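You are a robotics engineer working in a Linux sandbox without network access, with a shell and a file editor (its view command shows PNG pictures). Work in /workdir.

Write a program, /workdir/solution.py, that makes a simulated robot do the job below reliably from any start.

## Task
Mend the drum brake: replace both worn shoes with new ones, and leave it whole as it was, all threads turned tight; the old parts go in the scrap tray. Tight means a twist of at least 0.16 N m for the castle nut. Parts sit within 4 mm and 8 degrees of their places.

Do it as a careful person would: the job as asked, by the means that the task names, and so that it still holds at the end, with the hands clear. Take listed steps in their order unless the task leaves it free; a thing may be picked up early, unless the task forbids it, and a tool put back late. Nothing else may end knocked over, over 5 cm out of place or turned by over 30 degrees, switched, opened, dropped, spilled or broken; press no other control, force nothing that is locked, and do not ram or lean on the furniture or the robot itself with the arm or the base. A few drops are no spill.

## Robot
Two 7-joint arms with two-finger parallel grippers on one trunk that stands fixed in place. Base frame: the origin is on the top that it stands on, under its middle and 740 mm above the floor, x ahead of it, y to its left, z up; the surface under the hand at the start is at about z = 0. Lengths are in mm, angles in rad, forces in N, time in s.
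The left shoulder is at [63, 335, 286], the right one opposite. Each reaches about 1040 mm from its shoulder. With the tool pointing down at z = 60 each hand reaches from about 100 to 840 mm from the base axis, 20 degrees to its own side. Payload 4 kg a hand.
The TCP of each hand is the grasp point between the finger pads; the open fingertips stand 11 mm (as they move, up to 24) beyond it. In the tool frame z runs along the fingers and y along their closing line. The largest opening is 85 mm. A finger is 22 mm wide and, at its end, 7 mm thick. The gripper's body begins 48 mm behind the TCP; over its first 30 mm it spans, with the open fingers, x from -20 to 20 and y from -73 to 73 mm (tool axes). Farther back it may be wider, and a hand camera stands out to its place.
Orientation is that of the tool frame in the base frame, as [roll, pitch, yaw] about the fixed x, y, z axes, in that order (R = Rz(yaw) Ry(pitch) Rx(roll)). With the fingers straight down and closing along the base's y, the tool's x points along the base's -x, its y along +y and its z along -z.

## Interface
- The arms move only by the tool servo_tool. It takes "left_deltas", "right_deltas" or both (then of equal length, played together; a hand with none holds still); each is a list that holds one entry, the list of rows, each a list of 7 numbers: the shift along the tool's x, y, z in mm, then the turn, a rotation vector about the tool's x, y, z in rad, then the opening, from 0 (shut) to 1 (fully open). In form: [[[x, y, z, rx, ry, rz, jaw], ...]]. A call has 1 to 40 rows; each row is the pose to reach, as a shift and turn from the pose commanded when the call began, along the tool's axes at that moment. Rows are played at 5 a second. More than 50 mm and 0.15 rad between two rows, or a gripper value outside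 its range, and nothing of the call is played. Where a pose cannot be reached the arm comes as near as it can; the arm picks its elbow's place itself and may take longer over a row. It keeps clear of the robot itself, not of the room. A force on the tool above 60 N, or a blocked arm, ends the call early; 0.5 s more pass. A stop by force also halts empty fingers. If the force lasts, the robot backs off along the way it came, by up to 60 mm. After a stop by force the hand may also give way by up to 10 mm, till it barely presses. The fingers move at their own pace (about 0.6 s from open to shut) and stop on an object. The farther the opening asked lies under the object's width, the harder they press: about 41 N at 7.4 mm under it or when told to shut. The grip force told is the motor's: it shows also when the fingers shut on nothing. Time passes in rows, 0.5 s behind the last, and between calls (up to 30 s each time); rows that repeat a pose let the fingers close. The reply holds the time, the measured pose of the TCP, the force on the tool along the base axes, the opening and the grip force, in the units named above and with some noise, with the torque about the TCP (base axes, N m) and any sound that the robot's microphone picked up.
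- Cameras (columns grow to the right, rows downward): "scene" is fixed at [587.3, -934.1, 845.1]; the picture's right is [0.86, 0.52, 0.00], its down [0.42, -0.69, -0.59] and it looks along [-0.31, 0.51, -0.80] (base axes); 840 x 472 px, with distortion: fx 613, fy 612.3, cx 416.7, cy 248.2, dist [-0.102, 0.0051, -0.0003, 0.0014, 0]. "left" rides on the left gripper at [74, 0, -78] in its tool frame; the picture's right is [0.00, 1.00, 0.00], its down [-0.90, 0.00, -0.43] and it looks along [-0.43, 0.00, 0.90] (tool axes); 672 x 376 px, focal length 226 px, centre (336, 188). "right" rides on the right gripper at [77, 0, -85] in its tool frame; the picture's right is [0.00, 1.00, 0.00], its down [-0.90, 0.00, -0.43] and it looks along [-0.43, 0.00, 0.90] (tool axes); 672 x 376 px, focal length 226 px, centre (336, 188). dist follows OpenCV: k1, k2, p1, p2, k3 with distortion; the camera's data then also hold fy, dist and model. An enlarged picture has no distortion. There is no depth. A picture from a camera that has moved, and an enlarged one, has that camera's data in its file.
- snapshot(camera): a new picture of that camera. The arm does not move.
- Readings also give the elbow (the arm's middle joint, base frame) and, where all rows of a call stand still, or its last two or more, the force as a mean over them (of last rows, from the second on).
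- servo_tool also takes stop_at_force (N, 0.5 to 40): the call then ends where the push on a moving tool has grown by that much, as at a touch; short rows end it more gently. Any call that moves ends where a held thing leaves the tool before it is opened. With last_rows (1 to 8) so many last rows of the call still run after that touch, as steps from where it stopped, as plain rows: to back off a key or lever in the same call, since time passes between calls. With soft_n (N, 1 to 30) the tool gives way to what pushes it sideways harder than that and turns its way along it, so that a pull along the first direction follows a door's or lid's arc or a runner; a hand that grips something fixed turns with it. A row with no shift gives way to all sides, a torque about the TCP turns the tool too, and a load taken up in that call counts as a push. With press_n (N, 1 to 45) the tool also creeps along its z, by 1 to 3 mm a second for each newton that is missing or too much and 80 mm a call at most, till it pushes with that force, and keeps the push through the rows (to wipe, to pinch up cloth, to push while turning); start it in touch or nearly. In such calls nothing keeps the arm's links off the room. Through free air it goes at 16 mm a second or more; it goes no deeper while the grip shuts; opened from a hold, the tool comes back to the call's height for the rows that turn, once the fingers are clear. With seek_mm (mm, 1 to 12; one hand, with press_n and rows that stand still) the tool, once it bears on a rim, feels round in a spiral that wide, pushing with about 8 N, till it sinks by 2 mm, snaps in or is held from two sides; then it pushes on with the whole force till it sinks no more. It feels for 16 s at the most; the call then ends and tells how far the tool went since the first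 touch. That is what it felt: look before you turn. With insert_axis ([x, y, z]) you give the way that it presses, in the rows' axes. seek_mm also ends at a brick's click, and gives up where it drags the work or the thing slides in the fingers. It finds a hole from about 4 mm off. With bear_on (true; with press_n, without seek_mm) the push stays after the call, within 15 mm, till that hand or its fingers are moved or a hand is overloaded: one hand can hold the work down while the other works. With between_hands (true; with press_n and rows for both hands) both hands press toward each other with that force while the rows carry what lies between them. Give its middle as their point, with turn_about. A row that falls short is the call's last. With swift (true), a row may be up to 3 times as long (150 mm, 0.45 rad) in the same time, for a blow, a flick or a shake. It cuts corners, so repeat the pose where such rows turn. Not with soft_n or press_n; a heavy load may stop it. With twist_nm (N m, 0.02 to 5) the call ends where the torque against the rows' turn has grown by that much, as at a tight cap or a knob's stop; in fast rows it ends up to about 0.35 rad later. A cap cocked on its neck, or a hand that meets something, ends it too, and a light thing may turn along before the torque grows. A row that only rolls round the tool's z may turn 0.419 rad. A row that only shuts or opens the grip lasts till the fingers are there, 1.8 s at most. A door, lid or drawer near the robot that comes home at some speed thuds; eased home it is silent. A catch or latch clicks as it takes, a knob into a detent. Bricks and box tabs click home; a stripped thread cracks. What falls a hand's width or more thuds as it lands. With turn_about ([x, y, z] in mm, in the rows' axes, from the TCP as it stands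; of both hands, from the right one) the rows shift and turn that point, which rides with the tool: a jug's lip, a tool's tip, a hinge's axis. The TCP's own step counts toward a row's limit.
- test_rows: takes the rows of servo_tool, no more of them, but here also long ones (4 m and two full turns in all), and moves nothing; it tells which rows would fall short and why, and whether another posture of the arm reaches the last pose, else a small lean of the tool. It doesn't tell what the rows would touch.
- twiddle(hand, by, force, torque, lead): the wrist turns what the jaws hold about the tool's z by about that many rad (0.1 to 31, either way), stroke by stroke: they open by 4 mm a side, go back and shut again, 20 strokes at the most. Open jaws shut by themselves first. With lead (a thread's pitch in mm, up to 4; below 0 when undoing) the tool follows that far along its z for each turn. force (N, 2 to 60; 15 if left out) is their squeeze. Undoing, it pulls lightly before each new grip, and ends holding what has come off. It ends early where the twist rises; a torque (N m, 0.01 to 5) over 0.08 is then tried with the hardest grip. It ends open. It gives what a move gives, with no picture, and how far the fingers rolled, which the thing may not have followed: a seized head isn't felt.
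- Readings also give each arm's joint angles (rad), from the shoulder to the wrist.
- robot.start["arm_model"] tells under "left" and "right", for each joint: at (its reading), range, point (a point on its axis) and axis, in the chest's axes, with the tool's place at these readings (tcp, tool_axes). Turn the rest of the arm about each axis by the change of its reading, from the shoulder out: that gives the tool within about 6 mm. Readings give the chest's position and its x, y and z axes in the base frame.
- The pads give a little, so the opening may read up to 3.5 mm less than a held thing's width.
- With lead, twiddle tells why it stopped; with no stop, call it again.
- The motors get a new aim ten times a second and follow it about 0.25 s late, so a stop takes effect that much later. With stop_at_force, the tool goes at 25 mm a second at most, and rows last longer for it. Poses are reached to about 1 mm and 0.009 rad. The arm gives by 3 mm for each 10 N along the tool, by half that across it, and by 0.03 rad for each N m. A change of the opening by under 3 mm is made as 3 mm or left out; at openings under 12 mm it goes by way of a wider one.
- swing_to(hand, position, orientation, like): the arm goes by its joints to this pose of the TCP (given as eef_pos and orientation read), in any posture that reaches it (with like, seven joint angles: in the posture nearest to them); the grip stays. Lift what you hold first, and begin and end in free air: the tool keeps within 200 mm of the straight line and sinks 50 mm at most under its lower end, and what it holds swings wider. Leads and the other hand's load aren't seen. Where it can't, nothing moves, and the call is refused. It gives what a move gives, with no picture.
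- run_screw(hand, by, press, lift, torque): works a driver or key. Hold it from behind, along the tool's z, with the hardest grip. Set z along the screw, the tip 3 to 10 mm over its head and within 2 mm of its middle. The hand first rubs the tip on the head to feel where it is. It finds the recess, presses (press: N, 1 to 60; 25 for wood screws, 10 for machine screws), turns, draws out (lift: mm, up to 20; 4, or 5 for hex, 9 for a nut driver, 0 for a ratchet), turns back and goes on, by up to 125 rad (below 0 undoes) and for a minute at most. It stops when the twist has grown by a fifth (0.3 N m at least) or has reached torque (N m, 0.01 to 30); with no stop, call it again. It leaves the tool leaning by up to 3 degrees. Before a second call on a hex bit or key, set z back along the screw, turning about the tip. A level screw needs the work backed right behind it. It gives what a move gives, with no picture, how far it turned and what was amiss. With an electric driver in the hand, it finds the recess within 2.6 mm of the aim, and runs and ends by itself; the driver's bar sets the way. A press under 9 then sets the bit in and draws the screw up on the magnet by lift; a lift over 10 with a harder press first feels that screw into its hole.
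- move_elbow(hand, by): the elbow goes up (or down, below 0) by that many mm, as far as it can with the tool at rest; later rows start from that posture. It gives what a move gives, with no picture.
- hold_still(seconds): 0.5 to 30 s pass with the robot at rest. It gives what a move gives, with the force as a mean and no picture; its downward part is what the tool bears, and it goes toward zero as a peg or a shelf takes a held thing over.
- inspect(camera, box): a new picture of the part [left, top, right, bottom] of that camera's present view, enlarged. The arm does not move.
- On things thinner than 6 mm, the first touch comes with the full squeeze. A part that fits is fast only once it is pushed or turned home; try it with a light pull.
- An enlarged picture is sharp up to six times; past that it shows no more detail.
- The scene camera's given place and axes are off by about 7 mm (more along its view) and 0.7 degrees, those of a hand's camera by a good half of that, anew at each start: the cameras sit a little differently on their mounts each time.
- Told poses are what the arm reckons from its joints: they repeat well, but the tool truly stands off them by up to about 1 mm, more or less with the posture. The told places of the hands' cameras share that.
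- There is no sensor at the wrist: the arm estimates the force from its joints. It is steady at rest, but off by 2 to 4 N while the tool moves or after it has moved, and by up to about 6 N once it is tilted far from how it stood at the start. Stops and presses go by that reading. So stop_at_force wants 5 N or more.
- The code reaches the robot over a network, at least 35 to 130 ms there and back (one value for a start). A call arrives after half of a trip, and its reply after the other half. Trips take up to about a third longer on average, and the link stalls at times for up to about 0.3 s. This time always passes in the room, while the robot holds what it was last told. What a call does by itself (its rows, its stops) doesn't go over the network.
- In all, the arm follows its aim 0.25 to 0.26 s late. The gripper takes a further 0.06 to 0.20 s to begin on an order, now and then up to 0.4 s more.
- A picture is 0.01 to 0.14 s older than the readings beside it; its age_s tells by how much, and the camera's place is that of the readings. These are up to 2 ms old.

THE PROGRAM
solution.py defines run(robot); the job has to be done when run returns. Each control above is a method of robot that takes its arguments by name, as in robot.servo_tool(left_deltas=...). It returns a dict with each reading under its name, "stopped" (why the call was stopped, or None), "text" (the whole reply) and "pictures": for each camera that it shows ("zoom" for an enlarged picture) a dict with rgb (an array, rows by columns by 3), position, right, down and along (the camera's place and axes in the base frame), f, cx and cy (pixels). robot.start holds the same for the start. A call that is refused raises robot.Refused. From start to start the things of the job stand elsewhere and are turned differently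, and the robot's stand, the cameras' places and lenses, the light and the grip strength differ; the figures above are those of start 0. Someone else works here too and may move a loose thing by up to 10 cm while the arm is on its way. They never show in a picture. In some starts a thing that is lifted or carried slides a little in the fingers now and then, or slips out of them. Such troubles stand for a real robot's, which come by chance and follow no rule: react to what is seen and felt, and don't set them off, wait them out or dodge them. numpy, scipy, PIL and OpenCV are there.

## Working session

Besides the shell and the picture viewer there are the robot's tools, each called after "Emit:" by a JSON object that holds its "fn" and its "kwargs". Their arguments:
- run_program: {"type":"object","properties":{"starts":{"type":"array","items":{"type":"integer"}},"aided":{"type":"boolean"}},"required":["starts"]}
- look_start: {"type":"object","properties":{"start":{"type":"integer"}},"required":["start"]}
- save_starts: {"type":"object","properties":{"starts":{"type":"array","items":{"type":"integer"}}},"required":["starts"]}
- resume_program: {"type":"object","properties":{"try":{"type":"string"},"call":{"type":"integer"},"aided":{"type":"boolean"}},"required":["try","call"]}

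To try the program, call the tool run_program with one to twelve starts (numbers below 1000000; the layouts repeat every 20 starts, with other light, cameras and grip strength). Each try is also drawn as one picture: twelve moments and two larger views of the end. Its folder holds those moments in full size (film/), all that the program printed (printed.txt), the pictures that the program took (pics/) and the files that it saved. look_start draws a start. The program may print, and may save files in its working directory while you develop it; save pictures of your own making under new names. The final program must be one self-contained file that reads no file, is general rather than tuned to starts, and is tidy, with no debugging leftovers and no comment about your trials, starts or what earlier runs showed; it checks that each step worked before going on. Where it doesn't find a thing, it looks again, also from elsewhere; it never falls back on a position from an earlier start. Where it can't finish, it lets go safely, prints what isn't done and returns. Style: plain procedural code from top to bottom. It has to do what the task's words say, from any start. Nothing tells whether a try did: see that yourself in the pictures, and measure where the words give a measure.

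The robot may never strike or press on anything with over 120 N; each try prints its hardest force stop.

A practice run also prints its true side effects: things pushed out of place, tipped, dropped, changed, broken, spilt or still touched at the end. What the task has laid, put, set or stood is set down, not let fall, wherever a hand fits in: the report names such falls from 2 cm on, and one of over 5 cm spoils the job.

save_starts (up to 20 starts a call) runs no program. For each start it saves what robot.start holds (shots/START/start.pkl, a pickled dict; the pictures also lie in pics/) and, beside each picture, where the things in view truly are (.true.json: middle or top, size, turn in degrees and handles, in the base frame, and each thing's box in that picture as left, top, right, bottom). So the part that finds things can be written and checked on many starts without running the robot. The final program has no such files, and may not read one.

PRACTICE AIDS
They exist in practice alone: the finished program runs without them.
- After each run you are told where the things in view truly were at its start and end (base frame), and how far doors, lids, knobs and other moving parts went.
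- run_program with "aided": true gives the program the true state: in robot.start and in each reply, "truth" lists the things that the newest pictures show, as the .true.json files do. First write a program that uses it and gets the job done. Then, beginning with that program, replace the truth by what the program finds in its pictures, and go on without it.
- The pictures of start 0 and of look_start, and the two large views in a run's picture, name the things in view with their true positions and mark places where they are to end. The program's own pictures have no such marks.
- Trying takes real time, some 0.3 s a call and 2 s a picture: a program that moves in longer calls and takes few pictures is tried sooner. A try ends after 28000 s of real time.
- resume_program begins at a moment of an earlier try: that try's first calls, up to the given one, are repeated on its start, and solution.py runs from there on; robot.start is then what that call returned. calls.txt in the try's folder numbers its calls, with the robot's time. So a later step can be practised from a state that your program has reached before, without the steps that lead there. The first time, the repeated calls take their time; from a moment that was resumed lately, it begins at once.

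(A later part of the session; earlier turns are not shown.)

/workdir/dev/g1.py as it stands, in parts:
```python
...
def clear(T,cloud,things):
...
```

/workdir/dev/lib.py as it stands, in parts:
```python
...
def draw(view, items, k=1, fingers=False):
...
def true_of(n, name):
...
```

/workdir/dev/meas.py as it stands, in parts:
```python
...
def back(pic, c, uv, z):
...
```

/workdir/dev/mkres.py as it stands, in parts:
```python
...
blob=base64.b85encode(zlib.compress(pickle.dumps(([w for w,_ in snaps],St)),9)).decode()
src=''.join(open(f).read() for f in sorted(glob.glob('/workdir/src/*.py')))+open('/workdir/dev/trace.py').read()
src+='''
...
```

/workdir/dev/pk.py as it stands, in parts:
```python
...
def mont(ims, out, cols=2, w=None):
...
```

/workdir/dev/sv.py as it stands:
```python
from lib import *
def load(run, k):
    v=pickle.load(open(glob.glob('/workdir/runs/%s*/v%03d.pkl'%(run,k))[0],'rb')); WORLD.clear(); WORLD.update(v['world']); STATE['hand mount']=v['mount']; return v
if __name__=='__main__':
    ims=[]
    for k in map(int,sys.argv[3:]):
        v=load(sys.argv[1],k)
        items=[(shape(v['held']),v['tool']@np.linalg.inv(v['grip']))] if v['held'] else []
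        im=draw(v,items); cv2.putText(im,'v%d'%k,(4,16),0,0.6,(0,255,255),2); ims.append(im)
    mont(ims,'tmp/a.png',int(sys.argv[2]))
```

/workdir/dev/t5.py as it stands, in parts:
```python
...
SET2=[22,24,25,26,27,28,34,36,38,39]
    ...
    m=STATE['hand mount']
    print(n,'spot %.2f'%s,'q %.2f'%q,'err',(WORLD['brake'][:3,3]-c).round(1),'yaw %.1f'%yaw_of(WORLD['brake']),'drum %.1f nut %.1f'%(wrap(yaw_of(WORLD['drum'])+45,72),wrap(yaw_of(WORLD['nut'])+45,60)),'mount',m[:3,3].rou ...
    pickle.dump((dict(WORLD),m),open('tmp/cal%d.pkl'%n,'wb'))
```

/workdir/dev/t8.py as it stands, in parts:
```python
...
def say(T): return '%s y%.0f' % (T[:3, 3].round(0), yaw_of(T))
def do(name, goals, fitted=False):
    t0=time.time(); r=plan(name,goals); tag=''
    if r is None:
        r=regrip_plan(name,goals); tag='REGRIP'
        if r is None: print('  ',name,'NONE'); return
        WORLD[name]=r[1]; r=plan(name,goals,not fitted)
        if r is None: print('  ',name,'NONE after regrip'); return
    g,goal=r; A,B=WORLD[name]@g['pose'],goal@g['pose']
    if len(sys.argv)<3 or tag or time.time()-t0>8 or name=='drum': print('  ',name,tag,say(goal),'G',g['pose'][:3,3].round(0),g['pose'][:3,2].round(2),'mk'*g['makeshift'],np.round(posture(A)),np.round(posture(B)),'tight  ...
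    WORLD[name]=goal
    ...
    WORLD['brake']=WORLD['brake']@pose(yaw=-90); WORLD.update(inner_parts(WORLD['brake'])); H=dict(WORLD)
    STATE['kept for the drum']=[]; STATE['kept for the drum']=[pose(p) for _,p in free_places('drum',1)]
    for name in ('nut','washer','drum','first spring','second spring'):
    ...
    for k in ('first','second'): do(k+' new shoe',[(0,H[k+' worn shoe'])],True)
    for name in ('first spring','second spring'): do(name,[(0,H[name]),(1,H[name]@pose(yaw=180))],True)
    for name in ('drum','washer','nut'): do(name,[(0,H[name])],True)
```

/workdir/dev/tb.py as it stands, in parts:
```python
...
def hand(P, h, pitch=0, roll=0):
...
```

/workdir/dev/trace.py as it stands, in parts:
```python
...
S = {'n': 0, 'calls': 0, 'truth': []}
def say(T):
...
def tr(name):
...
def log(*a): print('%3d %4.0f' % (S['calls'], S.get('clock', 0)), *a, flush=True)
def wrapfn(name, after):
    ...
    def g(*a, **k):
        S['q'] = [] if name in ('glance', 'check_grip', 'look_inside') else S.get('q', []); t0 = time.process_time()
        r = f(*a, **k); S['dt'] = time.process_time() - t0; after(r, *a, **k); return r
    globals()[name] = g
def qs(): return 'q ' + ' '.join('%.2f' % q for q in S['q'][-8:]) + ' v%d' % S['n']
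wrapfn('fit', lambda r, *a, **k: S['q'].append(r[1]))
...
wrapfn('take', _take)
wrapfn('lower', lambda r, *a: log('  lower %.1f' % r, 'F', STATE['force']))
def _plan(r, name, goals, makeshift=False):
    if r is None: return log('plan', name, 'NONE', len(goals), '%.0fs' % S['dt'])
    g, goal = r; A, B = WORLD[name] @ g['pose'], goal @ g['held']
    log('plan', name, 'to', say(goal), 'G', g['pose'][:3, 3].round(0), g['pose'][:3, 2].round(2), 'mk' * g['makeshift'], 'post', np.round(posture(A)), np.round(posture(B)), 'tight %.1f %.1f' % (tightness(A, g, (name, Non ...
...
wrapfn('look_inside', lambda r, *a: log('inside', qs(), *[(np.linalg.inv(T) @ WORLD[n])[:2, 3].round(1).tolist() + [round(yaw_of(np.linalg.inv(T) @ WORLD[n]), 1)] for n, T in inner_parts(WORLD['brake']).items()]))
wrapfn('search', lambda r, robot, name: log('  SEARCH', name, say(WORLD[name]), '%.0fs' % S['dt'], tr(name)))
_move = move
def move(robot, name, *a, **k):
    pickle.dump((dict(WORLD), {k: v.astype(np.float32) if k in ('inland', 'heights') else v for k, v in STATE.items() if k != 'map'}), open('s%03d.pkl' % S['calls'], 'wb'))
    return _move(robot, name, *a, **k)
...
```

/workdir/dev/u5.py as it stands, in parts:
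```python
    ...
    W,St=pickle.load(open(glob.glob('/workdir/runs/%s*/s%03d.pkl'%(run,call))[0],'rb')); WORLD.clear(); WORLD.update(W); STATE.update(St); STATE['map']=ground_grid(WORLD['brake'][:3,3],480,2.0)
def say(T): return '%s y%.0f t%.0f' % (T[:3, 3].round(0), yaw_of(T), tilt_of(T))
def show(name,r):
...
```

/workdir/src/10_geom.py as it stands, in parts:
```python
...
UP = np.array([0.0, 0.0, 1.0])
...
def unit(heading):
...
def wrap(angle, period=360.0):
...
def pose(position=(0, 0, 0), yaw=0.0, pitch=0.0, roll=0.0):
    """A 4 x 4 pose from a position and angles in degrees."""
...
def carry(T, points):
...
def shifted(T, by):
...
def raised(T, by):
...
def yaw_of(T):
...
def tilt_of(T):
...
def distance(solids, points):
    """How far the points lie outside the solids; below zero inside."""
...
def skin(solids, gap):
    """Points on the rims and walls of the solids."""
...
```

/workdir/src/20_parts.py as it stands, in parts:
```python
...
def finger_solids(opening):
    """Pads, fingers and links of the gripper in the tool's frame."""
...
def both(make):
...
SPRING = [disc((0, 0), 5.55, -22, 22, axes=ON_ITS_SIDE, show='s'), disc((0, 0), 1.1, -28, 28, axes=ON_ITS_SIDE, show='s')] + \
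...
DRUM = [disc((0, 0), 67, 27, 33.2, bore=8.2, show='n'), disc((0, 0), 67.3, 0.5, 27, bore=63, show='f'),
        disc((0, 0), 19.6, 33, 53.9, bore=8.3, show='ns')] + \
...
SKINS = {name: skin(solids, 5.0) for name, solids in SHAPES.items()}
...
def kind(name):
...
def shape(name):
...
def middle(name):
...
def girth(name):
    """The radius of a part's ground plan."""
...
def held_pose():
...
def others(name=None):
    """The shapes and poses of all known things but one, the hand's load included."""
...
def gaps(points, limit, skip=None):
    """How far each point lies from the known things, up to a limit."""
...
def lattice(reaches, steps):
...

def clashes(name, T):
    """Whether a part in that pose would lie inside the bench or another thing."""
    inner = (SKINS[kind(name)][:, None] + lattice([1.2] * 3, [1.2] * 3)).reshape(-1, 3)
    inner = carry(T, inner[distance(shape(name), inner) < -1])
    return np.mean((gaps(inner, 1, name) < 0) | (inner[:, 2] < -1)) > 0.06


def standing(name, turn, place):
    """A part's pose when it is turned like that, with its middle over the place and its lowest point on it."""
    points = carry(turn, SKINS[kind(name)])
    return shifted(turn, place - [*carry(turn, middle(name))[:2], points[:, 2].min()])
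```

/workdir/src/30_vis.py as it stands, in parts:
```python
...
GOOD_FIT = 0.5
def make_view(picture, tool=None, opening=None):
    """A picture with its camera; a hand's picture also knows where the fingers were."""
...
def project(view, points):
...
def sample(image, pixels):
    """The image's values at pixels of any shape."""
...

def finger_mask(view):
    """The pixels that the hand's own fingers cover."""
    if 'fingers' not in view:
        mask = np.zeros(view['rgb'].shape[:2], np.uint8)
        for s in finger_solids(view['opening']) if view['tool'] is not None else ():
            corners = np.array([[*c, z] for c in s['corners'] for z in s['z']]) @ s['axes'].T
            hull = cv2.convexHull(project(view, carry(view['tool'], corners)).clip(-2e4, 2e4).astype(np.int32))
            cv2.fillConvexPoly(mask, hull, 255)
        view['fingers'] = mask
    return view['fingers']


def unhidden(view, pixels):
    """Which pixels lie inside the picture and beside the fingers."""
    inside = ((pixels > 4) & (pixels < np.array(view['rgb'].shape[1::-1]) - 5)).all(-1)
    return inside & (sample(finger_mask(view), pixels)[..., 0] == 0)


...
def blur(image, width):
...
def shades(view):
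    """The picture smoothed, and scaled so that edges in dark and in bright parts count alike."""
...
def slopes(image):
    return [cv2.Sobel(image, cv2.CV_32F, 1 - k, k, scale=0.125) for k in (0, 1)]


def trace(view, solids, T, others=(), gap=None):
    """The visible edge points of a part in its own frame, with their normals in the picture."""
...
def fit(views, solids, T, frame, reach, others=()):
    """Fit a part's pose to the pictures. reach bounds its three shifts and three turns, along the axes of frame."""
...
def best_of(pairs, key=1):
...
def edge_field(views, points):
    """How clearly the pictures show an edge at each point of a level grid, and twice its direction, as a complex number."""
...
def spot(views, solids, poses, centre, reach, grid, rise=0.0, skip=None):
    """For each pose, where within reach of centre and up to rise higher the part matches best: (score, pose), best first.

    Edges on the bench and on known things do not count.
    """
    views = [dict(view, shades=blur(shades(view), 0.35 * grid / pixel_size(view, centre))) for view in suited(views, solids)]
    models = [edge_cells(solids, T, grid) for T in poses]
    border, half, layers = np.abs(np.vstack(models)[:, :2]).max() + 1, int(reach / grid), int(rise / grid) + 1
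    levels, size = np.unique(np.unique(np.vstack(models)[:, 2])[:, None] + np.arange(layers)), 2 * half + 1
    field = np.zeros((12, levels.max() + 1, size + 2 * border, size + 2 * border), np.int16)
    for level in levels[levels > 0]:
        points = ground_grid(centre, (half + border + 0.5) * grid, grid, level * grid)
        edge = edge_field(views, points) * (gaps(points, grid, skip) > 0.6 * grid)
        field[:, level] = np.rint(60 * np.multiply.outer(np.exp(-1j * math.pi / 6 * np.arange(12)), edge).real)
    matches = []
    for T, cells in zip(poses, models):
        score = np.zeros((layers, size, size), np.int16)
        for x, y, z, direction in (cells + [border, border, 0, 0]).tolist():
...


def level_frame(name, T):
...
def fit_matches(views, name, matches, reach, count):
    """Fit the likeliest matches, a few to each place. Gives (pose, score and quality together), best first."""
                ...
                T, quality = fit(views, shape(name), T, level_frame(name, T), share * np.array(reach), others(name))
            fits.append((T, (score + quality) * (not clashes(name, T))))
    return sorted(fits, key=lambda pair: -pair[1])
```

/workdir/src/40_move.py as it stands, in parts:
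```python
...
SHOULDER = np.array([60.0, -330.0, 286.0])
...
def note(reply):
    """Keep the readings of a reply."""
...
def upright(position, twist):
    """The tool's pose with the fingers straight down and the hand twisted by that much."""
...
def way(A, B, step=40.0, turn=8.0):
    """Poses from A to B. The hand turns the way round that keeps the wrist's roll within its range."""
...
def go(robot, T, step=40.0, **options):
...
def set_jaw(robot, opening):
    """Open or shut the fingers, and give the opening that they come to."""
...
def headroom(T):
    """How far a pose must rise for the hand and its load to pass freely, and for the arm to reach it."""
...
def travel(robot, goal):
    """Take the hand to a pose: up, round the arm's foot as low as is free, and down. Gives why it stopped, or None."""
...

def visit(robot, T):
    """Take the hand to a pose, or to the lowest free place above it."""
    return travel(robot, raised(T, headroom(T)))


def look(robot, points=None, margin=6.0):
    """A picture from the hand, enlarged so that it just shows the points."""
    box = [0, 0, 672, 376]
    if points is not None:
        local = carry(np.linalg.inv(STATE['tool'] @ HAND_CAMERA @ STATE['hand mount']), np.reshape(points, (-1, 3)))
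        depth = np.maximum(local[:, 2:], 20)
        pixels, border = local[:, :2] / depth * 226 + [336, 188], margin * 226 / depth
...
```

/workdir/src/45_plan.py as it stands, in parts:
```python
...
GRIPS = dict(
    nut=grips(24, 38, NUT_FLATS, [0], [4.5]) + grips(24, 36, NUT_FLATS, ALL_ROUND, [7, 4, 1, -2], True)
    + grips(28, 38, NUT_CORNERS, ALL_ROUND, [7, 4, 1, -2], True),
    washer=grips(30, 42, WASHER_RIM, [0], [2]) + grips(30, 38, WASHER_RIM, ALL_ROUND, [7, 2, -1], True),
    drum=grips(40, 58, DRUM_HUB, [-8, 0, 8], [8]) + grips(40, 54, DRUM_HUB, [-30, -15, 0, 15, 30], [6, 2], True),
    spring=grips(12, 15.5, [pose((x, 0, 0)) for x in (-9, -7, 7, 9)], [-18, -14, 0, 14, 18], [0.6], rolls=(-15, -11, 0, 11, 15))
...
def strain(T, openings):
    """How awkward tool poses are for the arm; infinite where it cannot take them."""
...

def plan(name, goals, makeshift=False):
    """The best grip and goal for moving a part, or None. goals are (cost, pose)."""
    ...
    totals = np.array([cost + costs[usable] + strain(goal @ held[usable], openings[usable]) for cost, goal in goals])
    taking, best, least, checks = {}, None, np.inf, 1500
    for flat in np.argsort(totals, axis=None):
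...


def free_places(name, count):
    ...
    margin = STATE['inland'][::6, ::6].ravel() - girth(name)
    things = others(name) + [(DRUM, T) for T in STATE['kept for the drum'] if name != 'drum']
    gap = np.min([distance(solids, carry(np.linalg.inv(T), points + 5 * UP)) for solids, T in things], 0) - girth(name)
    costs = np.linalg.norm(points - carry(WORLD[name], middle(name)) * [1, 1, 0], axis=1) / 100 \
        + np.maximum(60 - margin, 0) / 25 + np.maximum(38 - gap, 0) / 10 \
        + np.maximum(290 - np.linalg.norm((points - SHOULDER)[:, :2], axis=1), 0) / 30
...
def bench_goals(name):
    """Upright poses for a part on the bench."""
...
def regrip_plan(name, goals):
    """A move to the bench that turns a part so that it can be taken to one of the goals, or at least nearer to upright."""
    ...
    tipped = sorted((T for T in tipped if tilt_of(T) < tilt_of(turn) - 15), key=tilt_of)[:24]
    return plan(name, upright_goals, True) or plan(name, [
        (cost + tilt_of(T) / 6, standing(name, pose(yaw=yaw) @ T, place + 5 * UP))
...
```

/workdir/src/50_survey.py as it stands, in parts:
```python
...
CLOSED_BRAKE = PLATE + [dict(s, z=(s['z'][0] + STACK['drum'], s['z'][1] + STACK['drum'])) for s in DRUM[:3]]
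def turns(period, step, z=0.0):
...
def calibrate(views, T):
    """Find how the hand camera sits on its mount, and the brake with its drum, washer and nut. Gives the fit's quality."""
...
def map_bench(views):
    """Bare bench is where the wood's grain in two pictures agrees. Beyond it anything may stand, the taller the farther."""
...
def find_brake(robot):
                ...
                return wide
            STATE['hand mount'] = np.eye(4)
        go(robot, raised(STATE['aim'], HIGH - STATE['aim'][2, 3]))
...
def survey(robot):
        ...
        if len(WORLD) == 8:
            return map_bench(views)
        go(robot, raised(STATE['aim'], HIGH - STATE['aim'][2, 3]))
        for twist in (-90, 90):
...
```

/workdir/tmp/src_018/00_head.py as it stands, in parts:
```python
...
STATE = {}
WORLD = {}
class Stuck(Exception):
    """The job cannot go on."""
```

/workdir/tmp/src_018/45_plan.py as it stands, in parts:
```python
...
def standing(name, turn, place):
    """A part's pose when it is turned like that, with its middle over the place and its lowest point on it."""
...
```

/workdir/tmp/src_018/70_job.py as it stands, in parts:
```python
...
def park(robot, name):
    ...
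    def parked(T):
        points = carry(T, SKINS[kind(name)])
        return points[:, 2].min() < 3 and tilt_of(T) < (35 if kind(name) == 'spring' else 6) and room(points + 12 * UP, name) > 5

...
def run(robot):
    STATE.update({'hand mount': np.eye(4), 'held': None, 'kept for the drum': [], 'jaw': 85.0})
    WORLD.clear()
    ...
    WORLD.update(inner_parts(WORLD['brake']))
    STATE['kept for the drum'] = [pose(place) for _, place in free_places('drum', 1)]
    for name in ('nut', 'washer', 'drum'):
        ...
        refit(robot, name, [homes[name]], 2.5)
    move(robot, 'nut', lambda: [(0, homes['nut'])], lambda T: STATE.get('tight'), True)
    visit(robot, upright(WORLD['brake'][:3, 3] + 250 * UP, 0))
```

```bash
cd /workdir && cat > src/55_find.py <<'EOF'
# ---------------------------------------------------------------- finding a part again

GREATEST_TILT = dict(nut=180, washer=90, drum=180, spring=90, shoe=180, tray=0)
PERIOD = dict(nut=60, washer=5, drum=72, spring=180, shoe=360, tray=180)


def glance(robot, name):
    """Look whether a part lies as and about where it is thought to, and if so correct its pose."""
    T, spin = WORLD[name], name != 'washer'
    view = look(robot, carry(T, SKINS[kind(name)]), 8)
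    T, quality = fit([view], shape(name), T, level_frame(name, T), (5, 5, 0, 0, 0, 6 * spin), others(name))
    _, if_tilted = fit([view], shape(name), T, level_frame(name, T), (3, 3, 4, 8, 8, 3 * spin), others(name))
    if quality > max(GOOD_FIT, if_tilted - 0.15):
        WORLD[name] = T
    return WORLD[name] is T


def look_from(robot, point, twist, side, points, margin):
    """A picture of the points, taken with the hand over a point but stepped aside."""
    spoke = (point - SHOULDER) * [1, 1, 0]
    visit(robot, upright(point - spoke * max(0, 1 - 580 / np.linalg.norm(spoke)), twist) @ pose((-30, side, 0)))
    return look(robot, points, margin)


def hunt(robot, name, centre):
    """Look for a part round a place, however it lies and on whatever. Tells whether it is there."""
    centre, size, thought = centre * [1, 1, 0], girth(name), WORLD[name]
    known = np.vstack([carry(T, SKINS[kind(other)]) for other, T in WORLD.items() if other not in (name, 'arm')])
    top = known[np.abs(known - centre)[:, :2].max(1) < 110 + size, 2].max(initial=0) * (name != 'tray')
    twists = sorted((-135, -45, 45, 135), reverse=bool(STATE['wrist roll'] > 0))
    views = [look_from(robot, centre + (150 + size) * UP, twist, 70, [centre, centre + top * UP], 100 + size) for twist in twists]
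    poses = [standing(name, pose(yaw=yaw, pitch=tilt) @ pose(yaw=spin), np.zeros(3))
             for tilt in range(0, GREATEST_TILT[kind(name)] + 1, 15)
             for yaw in np.linspace(0, 360, max(1, round(24 * unit(tilt)[1])), endpoint=False)
             for spin in range(0, PERIOD[kind(name)], 15 if tilt % 180 else 5)]
    matches = spot(views, shape(name), poses, centre, 110, np.clip(size / 20, 1.8, 3), top + 3, name)
    fits = fit_matches(views, name, matches, np.array([3, 3, 3, 9, 9, 9 * (name != 'washer')]), 16)
    for likely, score in fits[:2]:
        if score > 0.6:
            WORLD[name], point = likely, carry(likely, middle(name))
            close = [look_from(robot, point + (50 + size) * UP, twists[-1] / 3, side, point, size + 10) for side in (-45, 45)]
            T, quality = best_of(fit(close, shape(name), T, level_frame(name, T), (2, 2, 2, 4, 4, 4 * (name != 'washer')), others(name))
                                 for T, rival in fits[:6] if rival > score - 0.2)
            if quality > GOOD_FIT:
                spins = range(0, 360, 72) if name == 'drum' else (0,)
                WORLD[name] = min((T @ pose(yaw=spin) for spin in spins), key=lambda U: abs(wrap(yaw_of(U) - yaw_of(thought))))
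                return True
    WORLD[name] = thought
    return False


def changed_places(robot, name):
    """The places on the bench that differ most from the first pictures, apart from where known things are or were."""
    points, total, count = STATE['map'] + 5 * UP, 0, 0
    things = [*STATE['first world'].items(), *(item for item in WORLD.items() if item[0] != name)]
    for before in STATE['first views']:
        visit(robot, before['tool'])
        now = look(robot)
        covered = cover(now, [carry(T, SKINS[kind(thing)]) for thing, T in things])
        pixels = project(now, points)
        seen = unhidden(now, pixels) & (sample(cv2.dilate(covered, np.ones((5, 5))), pixels)[..., 0] == 0)
        change = (sample(shades(now), pixels) - sample(shades(before), project(before, points))) * seen[..., None]
        total = total + seen * np.sqrt(blur(np.linalg.norm(blur(change, 1.5) - blur(change, 10), axis=-1), 3))
        count = count + seen
    change, places = total / (count + 0.5) * (STATE['heights'] < 100), []
    for _ in range(3):
        places.append(points.reshape(-1, 3)[change.argmax()].astype(float))
        change[np.linalg.norm(points - places[-1], axis=-1) < 100] = 0
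    return places


def search(robot, name):
    """Find a part that is not where it was thought to be: there about, where the bench has changed, or on the larger things."""
    last, STATE['jaw'] = carry(WORLD[name], middle(name)), 0.0
    if not hunt(robot, name, last):
        places = changed_places(robot, name) + [WORLD[other][:3, 3] for other in ('brake', 'drum', 'tray') if other in WORLD]
        if not any(hunt(robot, name, place) for place in places):
            raise Stuck(f'the {name} was not found')


EOF
cat > src/60_handle.py <<'EOF'
# ---------------------------------------------------------------- taking and putting

STAND_BACK = pose((0, 0, -60))
VIEWPOINT = pose((-30, 0, -75))
THREAD = 15.5


def holding():
    """Whether the part is still between the fingers. One that has left them is thought to lie under the hand."""
    if STATE['held'] and STATE['width'] < 5:
        WORLD[STATE['held']], STATE['held'] = held_pose(), None
    return STATE['held'] is not None


def let_go(robot, opening):
    """Open the fingers and draw them back."""
    if STATE['held']:
        WORLD[STATE['held']], STATE['held'] = held_pose(), None
    set_jaw(robot, opening)
    go(robot, STATE['aim'] @ STAND_BACK, 8)


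def creep(robot, T, force, slack):
    """Feel towards a pose until the hand is within slack of it, or bears twice at one place. Tells whether it got there."""
    for _ in range(4):
        before = STATE['tool'][:3, 3]
        stopped = go(robot, T, 3, stop_at_force=force)
        left = np.linalg.norm(STATE['tool'][:3, 3] - T[:3, 3])
        if not stopped or left < slack or np.linalg.norm(STATE['tool'][:3, 3] - before) < 2:
            break
    return left < slack + 1


def on_spindle(T):
    return np.linalg.norm(carry(np.linalg.inv(WORLD['brake']), T[:3, 3])[:2]) < 3 and tilt_of(T) < 8


def turn_nut(robot, by, torque):
    """Turn the nut with the wrist until the robot tells why it stopped."""
    for _ in range(5):
        reply = note(robot.twiddle(hand='right', by=by, force=25, lead=math.copysign(1.5, by), torque=torque))
        STATE['aim'] = STATE['tool']
        if 'off its thread' in reply['text'] or 'twist' in (reply['stopped'] or ''):
            break
    return reply['stopped'] or ''


def take(robot, name, grip):
    """Grip a part and lift it clear; the nut is unscrewed first. Tells whether it is in the hand."""
    at = WORLD[name] @ grip['pose']
    if not go(robot, at @ STAND_BACK, 8, stop_at_force=15) and creep(robot, at, 7, 1.5):
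        if name == 'nut' and on_spindle(WORLD[name]):
            STATE['tight'] = False
            turn_nut(robot, -31, 1.0)
        if abs(set_jaw(robot, 0) - grip['width']) < 4:
            STATE['held'], STATE['grip'] = name, grip['held']
            del WORLD[name]
            if creep(robot, raised(STATE['aim'], headroom(STATE['aim'])), 15, 5) or not holding():
                return holding()
            creep(robot, at, 7, 1.5)
    let_go(robot, grip['opening'])
    return False


def check_grip(robot):
    """Look how the part sits between the fingers, where it may have slid or swung."""
    name, T = STATE['held'], held_pose()
    view = look(robot, carry(T, SKINS[kind(name)]), 8)
    pads, spin, roll = STATE['tool'] @ pose((0, 0, 20)), name != 'washer', 0.0
    if kind(name) == 'spring':
        roll = best_of((roll, fit([view], SPRING, T @ pose(roll=roll), T, (3, 1, 0, 0, 0, 0))[1]) for roll in range(-48, 49, 6))[0]
    flat, flat_quality = fit([view], shape(name), T @ pose(roll=roll), pose(pads[:3, 3]), (2.5, 2.5, 0, 0, 0, 3 * spin))
    swung, _ = fit([view], shape(name), flat, pads, (6, 0, 6, 0, 10, 0))
    free, quality = fit([view], shape(name), swung, pads, (1.5, 1.5, 1.5, 2, 2, 2 * spin))
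    T, quality = best_of([(flat, flat_quality), (free, quality - 0.06)])
    if quality > 0.4:
        STATE['grip'] = np.linalg.inv(T @ pose(roll=-roll)) @ STATE['tool']


def bring(robot, goal, force):
    """Carry the held part over a pose and lower it until it bears. Gives how far above the pose that is."""
    stopped = visit(robot, goal @ STATE['grip'])
    if not holding() or stopped:
        return np.inf
    check_grip(robot)
    go(robot, raised(goal, held_pose()[2, 3] - goal[2, 3]) @ STATE['grip'], 10)
    creep(robot, raised(goal, -3) @ STATE['grip'], force, 4.5)
    return held_pose()[2, 3] - goal[2, 3] if holding() else np.inf


def seat(robot, grip, goal):
    """Feel the held part into its seat and leave it there; the nut is turned tight."""
    name = STATE['held']
    for side in (0, 0, 1, 2, 3, 4):
        if holding() and bring(robot, shifted(goal, unit(90 * side) * (side > 0)), 10) < 2.5:
            if name == 'nut':
                STATE['tight'] = 'twist' in turn_nut(robot, 31, 0.3)
                goal = held_pose()
            let_go(robot, grip['opening'])
            WORLD[name] = pose(goal[:3, 3], yaw_of(goal))


def set_down(robot, grip, goal, goals):
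    """Set the held part down on the goal, or on another if there is none or something is in the way."""
    name = STATE['held']
    for _ in range(3):
        goal = (plan(name, goals, [dict(grip, held=STATE['grip'])]) or goals[0])[1] if goal is None else goal
        height = bring(robot, goal, 6)
        farther = [(cost, T) for cost, T in goals if np.linalg.norm(carry(T, middle(name)) - carry(goal, middle(name))) > 35]
        if not holding() or height < 8 or not farther:
            break
        goal, goals = None, farther
    if holding():
        let_go(robot, grip['opening'])
        if height < 8 and tilt_of(goal) < 20:
            WORLD[name] = goal


def move(robot, name, goals, arrived, fitted=False):
    """Bring a part to one of the poses that goals() gives, until a look shows that it has arrived."""
    searched = False
    for _ in range(14):
        usual = [grip for grip in GRIPS[kind(name)] if not grip['makeshift']]
        direct = plan(name, goals(), usual) or (None if fitted else plan(name, goals(), GRIPS[kind(name)]))
        grip, goal = direct or regrip_plan(name, goals())
        STATE['jaw'] = grip['opening']
        visit(robot, WORLD[name] @ grip['pose'] @ VIEWPOINT)
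        if glance(robot, name) or searched:
            if not take(robot, name, grip):
                grip['cost'] += 2
            elif fitted and direct:
                seat(robot, grip, goal)
                if holding():
                    set_down(robot, grip, None, bench_goals(name))
            else:
                if 'worn' in name and direct and not visit(robot, goal @ STATE['grip']) and not glance(robot, 'tray'):
                    search(robot, 'tray')
                    goal = None
                if holding():
                    set_down(robot, grip, goal, goals() if direct else bench_goals(name))
            visit(robot, STATE['aim'] @ pose((-30, 0, -15)))
            searched = not glance(robot, name)
        else:
            searched = True
        if searched:
            search(robot, name)
        if arrived(WORLD[name]):
            return
    raise Stuck(f'the {name} could not be brought to its place')


EOF
python3 - <<'EOF'
s=open('src/45_plan.py').read()
a=s.index("def plan("); b=s.index("    taking, best, least")
s=s[:a]+'''def plan(name, goals, choice):
    """The best of the grips and goals for moving a part, or None. goals are (cost, pose)."""
    taken, held, openings, costs = (np.array([grip[key] for grip in choice]) for key in ('pose', 'held', 'opening', 'cost'))
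    costs = costs + (strain(WORLD[name] @ taken, openings) if name in WORLD else 0)
    usable = np.flatnonzero(np.isfinite(costs))
    totals = np.array([cost + costs[usable] + strain(goal @ held[usable], openings[usable]) for cost, goal in goals])
'''+s[b:]
s=s.replace("taking, best, least, checks = {}, None, np.inf, 1500","taking, best, least, checks = {} if name in WORLD else {0: 0}, None, np.inf, 1500")
a=s.index("    things = others(name) + [(DRUM"); b=s.index("        + np.maximum(60 - margin")
s=s[:a]+'''    gap = gaps(points + 5 * UP, girth(name) + 40, name) - girth(name)
    for place in STATE['kept for the drum'] if name != 'drum' else ():
        gap = np.minimum(gap, np.linalg.norm(points - place, axis=1) - girth('drum') - girth(name))
    here = carry(WORLD[name] if name in WORLD else held_pose(), middle(name))
    costs = np.linalg.norm((points - here)[:, :2], axis=1) / 100 \\
'''+s[b:]
a=s.index("    return plan(name, upright_goals, True)")
s=s[:a]+'''    choice = plan(name, upright_goals, GRIPS[kind(name)]) or plan(name, [
        (cost + tilt_of(T) / 6, standing(name, pose(yaw=yaw) @ T, place))
        for cost, place in free_places(name, 3) for T in tipped for yaw in range(0, 360, 45)], GRIPS[kind(name)])
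    if not choice:
        raise Stuck(f'there is no way to grip the {name}')
    return choice


'''
open('src/45_plan.py','w').write(s)

s=open('src/30_vis.py').read()
a=s.index("def finger_mask("); b=s.index("def unhidden(")
s=s[:a]+'''def cover(view, clouds):
    """The pixels that the clouds of points cover, each taken as convex."""
    mask = np.zeros(view['rgb'].shape[:2], np.uint8)
    for points in clouds:
        cv2.fillConvexPoly(mask, cv2.convexHull(project(view, points).clip(-2e4, 2e4).astype(np.int32)), 255)
    return mask


def finger_mask(view):
    """The pixels that the hand's own fingers cover."""
    if 'fingers' not in view:
        solids = finger_solids(view['opening']) if view['tool'] is not None else []
        view['fingers'] = cover(view, [carry(view['tool'], skin([s], 100)) for s in solids])
    return view['fingers']


'''+s[b:]
open('src/30_vis.py','w').write(s)

s=open('src/50_survey.py').read()
s=s.replace("""            return map_bench(views)
""","""            STATE['first views'], STATE['first world'] = views[:4], dict(WORLD)
            return map_bench(views)
""")
open('src/50_survey.py','w').write(s)

s=open('src/40_move.py').read()
a=s.index("def visit("); b=s.index("def look(")
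s=s[:a]+'''def visit(robot, T):
    """Take the hand to a pose, or to the lowest free place above it. Gives why it stopped, or None."""
    stopped = travel(robot, raised(T, headroom(T)))
    if stopped and not (STATE['held'] and STATE['width'] < 5):
        go(robot, raised(STATE['aim'], 30), 10)
        note(robot.move_elbow(hand='right', by=200))
        stopped = travel(robot, raised(T, headroom(T)))
    return stopped


'''+s[b:]
open('src/40_move.py','w').write(s)

s=open('src/70_job.py').read()
s=s.replace("[pose(place) for _, place in free_places('drum', 1)]","[place for _, place in free_places('drum', 1)]")
s=s.replace("[(0, homes['nut'])], lambda T: STATE.get('tight'), True)","[(0, raised(homes['nut'], THREAD))], lambda T: STATE['tight'], True)")
s=s.replace("'jaw': 85.0}","'jaw': 85.0, 'tight': False}")
s=s.replace("(35 if kind(name) == 'spring' else 6)","6")
open('src/70_job.py','w').write(s)

s=open('dev/trace.py').read()
s=s.replace("wrapfn('lower', lambda r, *a: log('  lower %.1f' % r, 'F', STATE['force']))","wrapfn('bring', lambda r, *a: log('  bring %.1f' % r, 'F', STATE['force']))")
s=s.replace("def _plan(r, name, goals, makeshift=False):\n","def _plan(r, name, goals, choice):\n    if name not in WORLD: return log('replan', r and say(r[1]))\n")
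s=s.replace("wrapfn('search', lambda r, robot, name: log('  SEARCH', name, say(WORLD[name]), '%.0fs' % S['dt'], tr(name)))",
"""wrapfn('fit_matches', lambda r, views, name, *a: log('    fits', *['%s %.2f |' % (say(T), q) for T, q in r[:3]]) if 'map' in STATE else None)
wrapfn('hunt', lambda r, robot, name, c: log('  HUNT', name, c.round(0), r, say(WORLD[name]), qs()[-22:], '%.0fs' % S['dt'], tr(name)))
wrapfn('changed_places', lambda r, *a: log('  changed', np.round(r)[:, :2].tolist()))""")
s=s.replace("for k, v in STATE.items() if k != 'map'}","for k, v in STATE.items() if k not in ('map', 'first views')}")
s=s.replace("        S['q'] = [] if name in ('glance', 'check_grip', 'look_inside') else S.get('q', []); t0","        S['q'] = [] if name in ('glance', 'check_grip', 'look_inside') else S.get('q', []); t0").replace("S['q'][-8:]","S['q'][-4:]")
open('dev/trace.py','w').write(s)
s=open('dev/lib.py').read()
s=s.replace("STATE['hand mount'] = np.eye(4)","STATE['hand mount'] = np.eye(4); STATE['held'] = None")
open('dev/lib.py','w').write(s)
EOF
cat > dev/t7.py <<'EOF'
from lib import *
from t5 import SET2
ims=[]
for n in (list(map(int,sys.argv[1:])) or SET2):
    V=views('017_start%d'%n); wide=[V[k] for k in (1,2,3,4)]; near=[V[k] for k in (6,7,8,9)]
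    STATE['hand mount']=np.eye(4); WORLD.clear(); WORLD['arm']=pose(SHOULDER*[1,1,0]); t0=time.time()
    c=np.array(true_of(n%20,'drum')[0]['centre'])*[1,1,0]
    st=pickle.load(open('shots/%d/start.pkl'%(n%20),'rb')); note(st)
    first=[make_view(st['pictures']['scene']),make_view(st['pictures']['right'],STATE['tool'],85)]
    f=[spot([v], CLOSED_BRAKE, turns(90, 5), SHOULDER*[1,1,0] + (250, 0, 0), 450, 3)[0] for v in first]
    s,T=spot(wide,CLOSED_BRAKE,turns(90,3),c+[5,5,0],50,2)[0]
    q=calibrate(near+wide,T); out=[n,*['%.2f(%.0f)'%(a,np.linalg.norm(U[:3,3]-c)) for a,U in f],'s %.2f q %.2f nut %.1f'%(s,q,wrap(yaw_of(WORLD['nut'])+45,60))]
    for name, period in (('tray', 180), ('first new shoe', 360), ('second new shoe', 360), ('third shoe',360)):
        m = fit_matches(wide, name, spot(wide, shape(name), turns(period, 5), c, 430, 2.5), (5, 5, 0, 0, 0, 10), 6)
        T=m[0][0]
        if name!='third shoe': WORLD[name]=T
        tt=[t for t in true_of(n%20,kind(name)) if 'centre' in t]
        e=min(((np.linalg.norm((carry(T,middle(name))-t['centre'])[:2]),wrap(yaw_of(T)-t['yaw'],period)) for t in tt),default=(0,0))
        out.append('| %s e %.1f %.0f %.2f'%(kind(name),*e,m[0][1]))
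    map_bench(wide); print(*out,'%.0fs'%(time.time()-t0),flush=True)
    pickle.dump((dict(WORLD),dict(STATE)),open('tmp/sur%d.pkl'%n,'wb'))
EOF
(python3 dev/t7.py 22 24 25 26 27 > tmp/o1.txt 2>&1 &  python3 dev/t7.py 28 34 36 38 39 > tmp/o2.txt 2>&1; wait); cat tmp/o1.txt tmp/o2.txt
```

```text
22 0.53(6) 0.71(1) s 0.58 q 0.81 nut 0.0 | tray e 0.0 0 1.30 | shoe e 1.1 1 1.19 | shoe e 0.3 0 1.06 | shoe e 268.0 42 0.65 23s
24 0.48(27) 0.58(10) s 0.58 q 0.80 nut -0.0 | tray e 0.0 0 1.29 | shoe e 0.7 -0 1.14 | shoe e 0.7 1 1.03 | shoe e 171.9 -39 0.71 22s
25 0.51(5) 0.36(6) s 0.58 q 0.75 nut -0.3 | tray e 2.8 0 1.22 | shoe e 1.7 -0 1.03 | shoe e 1.7 1 1.01 | shoe e 241.3 -53 0.65 22s
26 0.48(8) 0.52(4) s 0.39 q 0.78 nut 0.1 | tray e 0.0 0 1.22 | shoe e 0.4 0 1.13 | shoe e 0.6 1 1.08 | shoe e 303.0 139 0.64 22s
27 0.43(11) 0.65(3) s 0.36 q 0.82 nut 0.0 | tray e 0.0 0 1.32 | shoe e 1.1 0 1.19 | shoe e 0.6 0 1.11 | shoe e 149.8 -156 0.72 25s
28 0.54(8) 0.75(3) s 0.60 q 0.76 nut 0.1 | tray e 0.0 0 1.39 | shoe e 0.6 0 1.13 | shoe e 0.9 0 0.95 | shoe e 255.6 163 0.63 22s
34 0.48(13) 0.79(10) s 0.54 q 0.79 nut -0.0 | tray e 2.0 0 1.43 | shoe e 0.7 1 1.04 | shoe e 1.1 0 1.02 | shoe e 212.9 -39 0.71 23s
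36 0.47(17) 0.66(4) s 0.61 q 0.82 nut 0.3 | tray e 0.0 0 1.41 | shoe e 0.7 0 1.23 | shoe e 1.3 1 1.20 | shoe e 293.6 -127 0.72 22s
38 0.49(20) 0.65(9) s 0.46 q 0.78 nut 0.0 | tray e 0.0 0 1.30 | shoe e 0.3 1 1.07 | shoe e 0.7 0 0.99 | shoe e 244.4 -124 0.70 21s
39 0.44(21) 0.41(3) s 0.49 q 0.71 nut 0.2 | tray e 0.0 0 1.21 | shoe e 1.1 1 1.11 | shoe e 0.7 0 0.98 | shoe e 205.2 -40 0.67 25s
```

```bash
cd /workdir && python3 dev/mkres.py 018 175 "" "WORLD['first spring'] = pose((324.3, -204.3, 6), -150); WORLD['second spring'] = pose((574.3, -433.3, 6), 0, 0, -45 * np.sign(-WORLD['second spring'][2, 1]))" && sed -i 's/^def do(name, goals, fitted=False):/def usual(name): return [g for g in GRIPS[kind(name)] if not g["makeshift"]]\ndef do(name, goals, fitted=False):/; s/r=plan(name,goals); tag/r=plan(name,goals,usual(name)); tag/; s/r=plan(name,goals,not fitted)/r=plan(name,goals,usual(name))/; s/goal@g\[.pose.\]/goal@g["held"]/; s/\[pose(p) for _,p/[p for _,p/; s/do(name,\[(0,H\[name\]),(1,H\[name\]@pose(yaw=180))\],True)/do(name,[(abs(r)\/5,H[name]@pose(yaw=y,roll=r)) for y in (0,180) for r in (0,9,-9,12,-12,15,-15)],True)/' dev/t8.py && (python3 dev/t8.py 22 24 25 26 27 > tmp/o1.txt 2>&1 &  python3 dev/t8.py 28 34 36 38 39 > tmp/o2.txt 2>&1; wait); cat tmp/o1.txt tmp/o2.txt | grep -v drum
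```

```text
206145
22
24
25
26
27
28
34
36
38
39
```

Emit:
{"fn": "resume_program", "kwargs": {"try": "018_start23", "call": 175, "aided": true}}

```text
start 23: the program crashed; ended at 722 s after 43 calls; force stops 0; side effects: none; picture: runs/020_start23/film.png
truly, at the start (base frame, mm): new brake shoe middle [454.0, -372.0, 14.0], turned 55.0 degrees; new brake shoe middle [339.0, -619.0, 14.0], turned 31.0 degrees; brake drum middle [297.0, -396.0, 74.0], turned -45.0 degrees; thick brass washer middle [297.0, -396.0, 104.0], turned -45.0 degrees; castle nut middle [297.0, -396.0, 114.0], turned -45.0 degrees; scrap tray top [159.0, -138.0, 4.0], turned -45.0 degrees; leaflet middle [585.0, -197.0, 133.0], turned -42.0 degrees
truly, at the end (base frame, mm): new brake shoe middle [274.0, -373.0, 59.0], turned 135.0 degrees; green return spring middle [277.0, -418.0, 66.0], turned -45.0 degrees; new brake shoe middle [321.0, -419.0, 59.0], turned -44.0 degrees; green return spring middle [574.0, -434.0, 6.0], turned 1.0 degrees; brake drum middle [441.0, -529.0, 27.0], turned -54.0 degrees; thick brass washer middle [249.0, -540.0, 3.0], turned -90.0 degrees; castle nut middle [382.0, -288.0, 8.0], turned -30.0 degrees; worn shoe middle [130.0, -107.0, 18.0], turned -45.0 degrees; worn shoe middle [194.0, -171.0, 18.0], turned 135.0 degrees; scrap tray top [159.0, -138.0, 4.0], turned -45.0 degrees; leaflet middle [585.0, -197.0, 133.0], turned -42.0 degrees; cork friction disc middle [658.0, -665.0, 28.0], turned -22.0 degrees; cork friction disc middle [757.0, -764.0, 28.0], turned -50.0 degrees; cork friction disc middle [552.0, -771.0, 28.0], turned -36.0 degrees
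 second spring NONE 96 0s
193  649 plan second spring to [ 573.3 -431.8    8.3] y1.9 t17.5 G [16. 17. 17.] [-0.   -0.71 -0.71] mk post [543.  11.] [490.  -7.] tight 2.8 3.8 2s
196  674   glance second spring True [ 574.  -433.6    6. ] y0.3 t45.0 q 0.88 0.88 v4  TRUE d[-0.  -0.6  0. ] y0.0 t45
201  687   take second spring True w 11.6 z 70
203  690   grip [0.6 0.1 0.1] [-0.  -0.1  0.2] q 0.52 0.73 0.70 0.74 v5 w 11.6  TRUE d[-0.6 -0.5 -0.8] y2.0 t18
205  695   bring 0.2 F [ 0.3 -1.   1.9]
209  701   glance second spring False [ 573.3 -431.8    8.3] y1.9 t17.5 q 0.29 0.35 v6  TRUE d[-0.7  2.2  2.3] y1.0 t45
218  722     fits [ 564.3 -326.3   32.9] y-79.3 t46.0 0.41 | [ 576.2 -541.7   30.9] y92.1 t46.0 0.37 | [ 578.5 -540.4   36.4] y112.1 t60.4 0.37 |
218  722   HUNT second spring [ 573. -432.    8.] False [ 573.3 -431.8    8.3] y1.9 t17.5 .00 0.00 0.00 0.00 v10 12s  TRUE d[-0.7  2.2  2.3] y1.0 t45
Traceback (most recent call last):
  File "solution.py", line 1344, in run
    hook(robot); _run(robot)
                 ~~~~^^^^^^^
  File "solution.py", line 1272, in run
    refit(robot, name, spring_seats(shoes, side), 3)
    ~~~~~^^^^^^^^^^^^^^^^^^^^^^^^^^^^^^^^^^^^^^^^^^^
  File "solution.py", line 1240, in refit
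    move(robot, name, lambda: [(tilt_of(T) / 5, T) for T in seats], lambda T: min(apart(name, T, U) for U in seats) < play, True)
    ~~~~^^^^^^^^^^^^^^^^^^^^^^^^^^^^^^^^^^^^^^^^^^^^^^^^^^^^^^^^^^^^^^^^^^^^^^^^^^^^^^^^^^^^^^^^^^^^^^^^^^^^^^^^^^^^^^^^^^^^^^^^^
  File "solution.py", line 1360, in move
    return _real_move(robot, name, *a, **k)
  File "solution.py", line 1327, in move
    return _move(robot, name, *a, **k)
  File "solution.py", line 1211, in move
    search(robot, name)
    ~~~~~~^^^^^^^^^^^^^
  File "solution.py", line 1061, in search
    places = changed_places(robot, name) + [WORLD[other][:3, 3] for other in ('brake', 'drum', 'tray') if other in WORLD]
             ~~~~~~~~~~~~~~^^^^^^^^^^^^^
  File "solution.py", line 1296, in g
    r = f(*a, **k); S['dt'] = time.process_time() - t0; after(r, *a, **k); return r
  File "solution.py", line 1040, in changed_places
    things = [*STATE['first world'].items(), *(item for item in WORLD.items() if item[0] != name)]
               ~~~~~^^^^^^^^^^^^^^^
KeyError: 'first world'
```

```bash
cd /workdir && head -12 runs/020_start23/printed.txt | cut -c1-200; python3 dev/sv.py 020 2 6 7 8 9 10 3
```

```text
175    0 plan first spring to [ 275.8 -417.    66.2] y135.0 t9.0 G [-14.   0.  23.] [ 0.31  0.   -0.95]  post [404.   3.] [340.  -6.] tight 3.5 3.9 3s
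178  614   glance first spring True [ 324.7 -204.3    6. ] y-149.9 t0.0 q 0.85 0.89 v1  TRUE d[ 0.7 -0.3  0. ] y30.0 t0
183  628   take first spring True w 11.6 z 68
186  635   grip [ 1.1  0.3 -0.9] [ 0.8  0.7 -0.1] q 0.28 0.60 0.66 0.66 v2 w 11.6  TRUE d[-0.8  1.1 -0.8] y-45.0 t9
189  643   bring -0.2 F [-0.8  0.5  0.4]
193  649   glance first spring True [ 276.6 -418.3   66.2] y134.7 t0.0 q 0.83 0.83 v3  TRUE d[-0.4 -0.3  0.2] y-45.0 t0
193  649 plan second spring NONE 14 0s
193  649 plan second spring NONE 96 0s
193  649 plan second spring to [ 573.3 -431.8    8.3] y1.9 t17.5 G [16. 17. 17.] [-0.   -0.71 -0.71] mk post [543.  11.] [490.  -7.] tight 2.8 3.8 2s
196  674   glance second spring True [ 574.  -433.6    6. ] y0.3 t45.0 q 0.88 0.88 v4  TRUE d[-0.  -0.6  0. ] y0.0 t45
201  687   take second spring True w 11.6 z 70
203  690   grip [0.6 0.1 0.1] [-0.  -0.1  0.2] q 0.52 0.73 0.70 0.74 v5 w 11.6  TRUE d[-0.6 -0.5 -0.8] y2.0 t18
```

View /workdir/tmp/a.png

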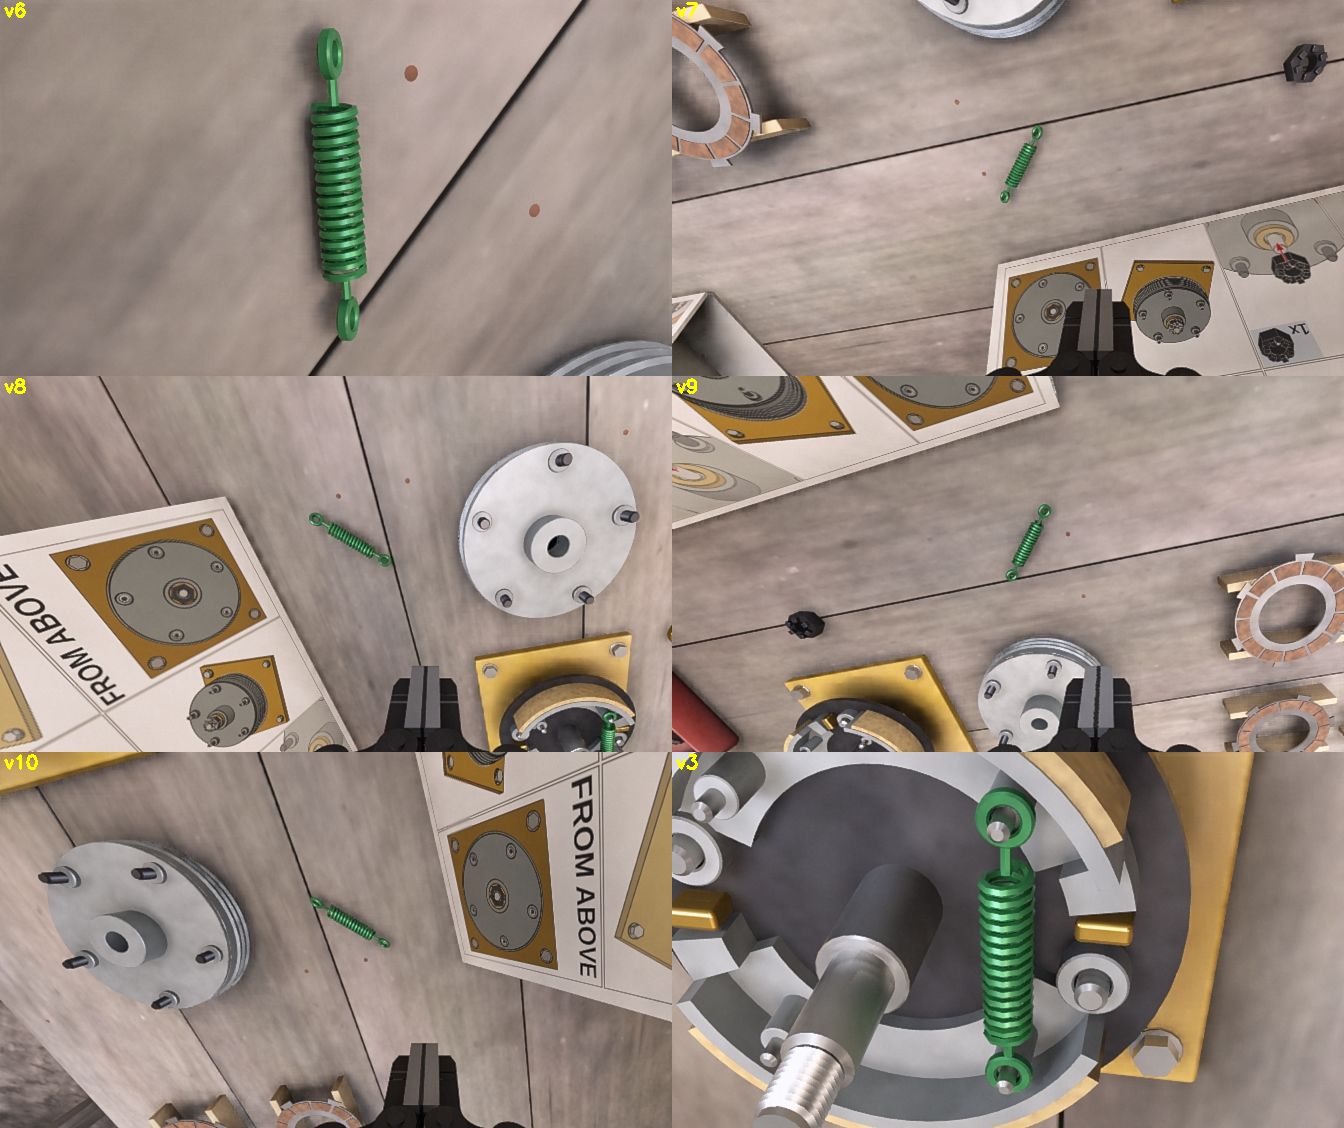

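```bash
cd /workdir && python3 - <<'EOF'
s=open('src/30_vis.py').read()
s=s.replace("cv2.Sobel(image, cv2.CV_32F, 1 - k, k, scale=0.125) for k","cv2.Sobel(image, cv2.CV_32F, 1 - k, k, scale=0.125).reshape(image.shape) for k")
s=s.replace("""        edge = edge_field(views, points) * (gaps(points, grid, skip) > 0.6 * grid)
""","""        gap = np.minimum(gaps(points, 2 * border * grid, skip), level * grid)
        edge = edge_field(views, points) * (gap > 0.6 * grid) * (gap < 2 * border * grid)
""")
s=s.replace("Edges on the bench and on known things do not count.","Edges on the bench or on known things do not count, nor do those far from both.")
s=s.replace("(score + quality) * (not clashes(name, T))","(score + quality) * rests(name, T)")
open('src/30_vis.py','w').write(s)
s=open('src/20_parts.py').read()
a=s.index("def clashes("); b=s.index("def standing(")
s=s[:a]+'''def rests(name, T):
    """Whether a part in that pose would touch the bench or another thing without lying inside it."""
    inner = (SKINS[kind(name)][:, None] + lattice([1.2] * 3, [1.2] * 3)).reshape(-1, 3)
    inner = carry(T, inner[distance(shape(name), inner) < -1])
    gap = np.minimum(gaps(inner, 6, name), inner[:, 2] + 1)
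    return gap.min() < 6 and np.mean(gap < 0) < 0.06


'''+s[b:]
open('src/20_parts.py','w').write(s)
EOF
cat > dev/h1.py <<'EOF'
# offline replay of a hunt: python3 dev/h1.py RUN name firstview
from sv import *
def say(T): return '%s y%.0f t%.0f' % (T[:3, 3].round(1), yaw_of(T), tilt_of(T))
def replay(run,name,k,centre=None,show=True):
    V=[load(run,k+i) for i in range(4)]; STATE['wrist roll']=0; it=iter(V)
    if centre is None: centre=np.mean([(v['tool']@pose((30,-70,0)))[:3,3] for v in V],0)
    out={}
    def fake(*a):
        v=next(it,None)
        if v is None: raise StopIteration
        return v
    g=hunt.__globals__; g['look_from']=fake; fm=g['fit_matches']
    def spy(views,name,matches,*a):
        out['m']=matches; out['t1']=time.time(); out['f']=fm(views,name,matches,*a); return out['f']
    g['fit_matches']=spy; t0=time.time()
    try: hunt(None,name,centre)
    except (StopIteration,RuntimeError): pass
    g['fit_matches']=fm
    tr=[t for v in V[::-1] for t in v['truth'] if kind(name) in t['name'] and 'centre' in t and 'plate' not in t['name']]
    T=out['f'][0][0]; t=min(tr,key=lambda t:np.linalg.norm(carry(T,middle(name))-t['centre'])) if tr else None
    print(run,k,name,'%.0f+%.0fs'%(out['t1']-t0,time.time()-out['t1']),'spot %.2f'%out['m'][0][0],*['| %s %.2f'%(say(T),q) for T,q in out['f'][:3]],'TRUE',t and ((carry(T,middle(name))-t['centre']).round(1),t['yaw'],t['tilt']),flush=True)
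    if show: mont([draw(v,[(shape(name),T)]) for v in V],'tmp/a.png',2)
    return out
if __name__=='__main__': replay(sys.argv[1],sys.argv[2],int(sys.argv[3]))
EOF
python3 dev/h1.py 020 "second spring" 7
```

```text
020 7 second spring 6+6s spot 0.56 | [ 574.8 -434.3    5. ] y1 t51 1.20 | [ 574.5 -434.1    5. ] y1 t25 1.19 | [ 574.6 -434.2    5.3] y-179 t24 1.10 TRUE (array([ 0.8, -0.3, -1. ]), 1.0, 45)
```

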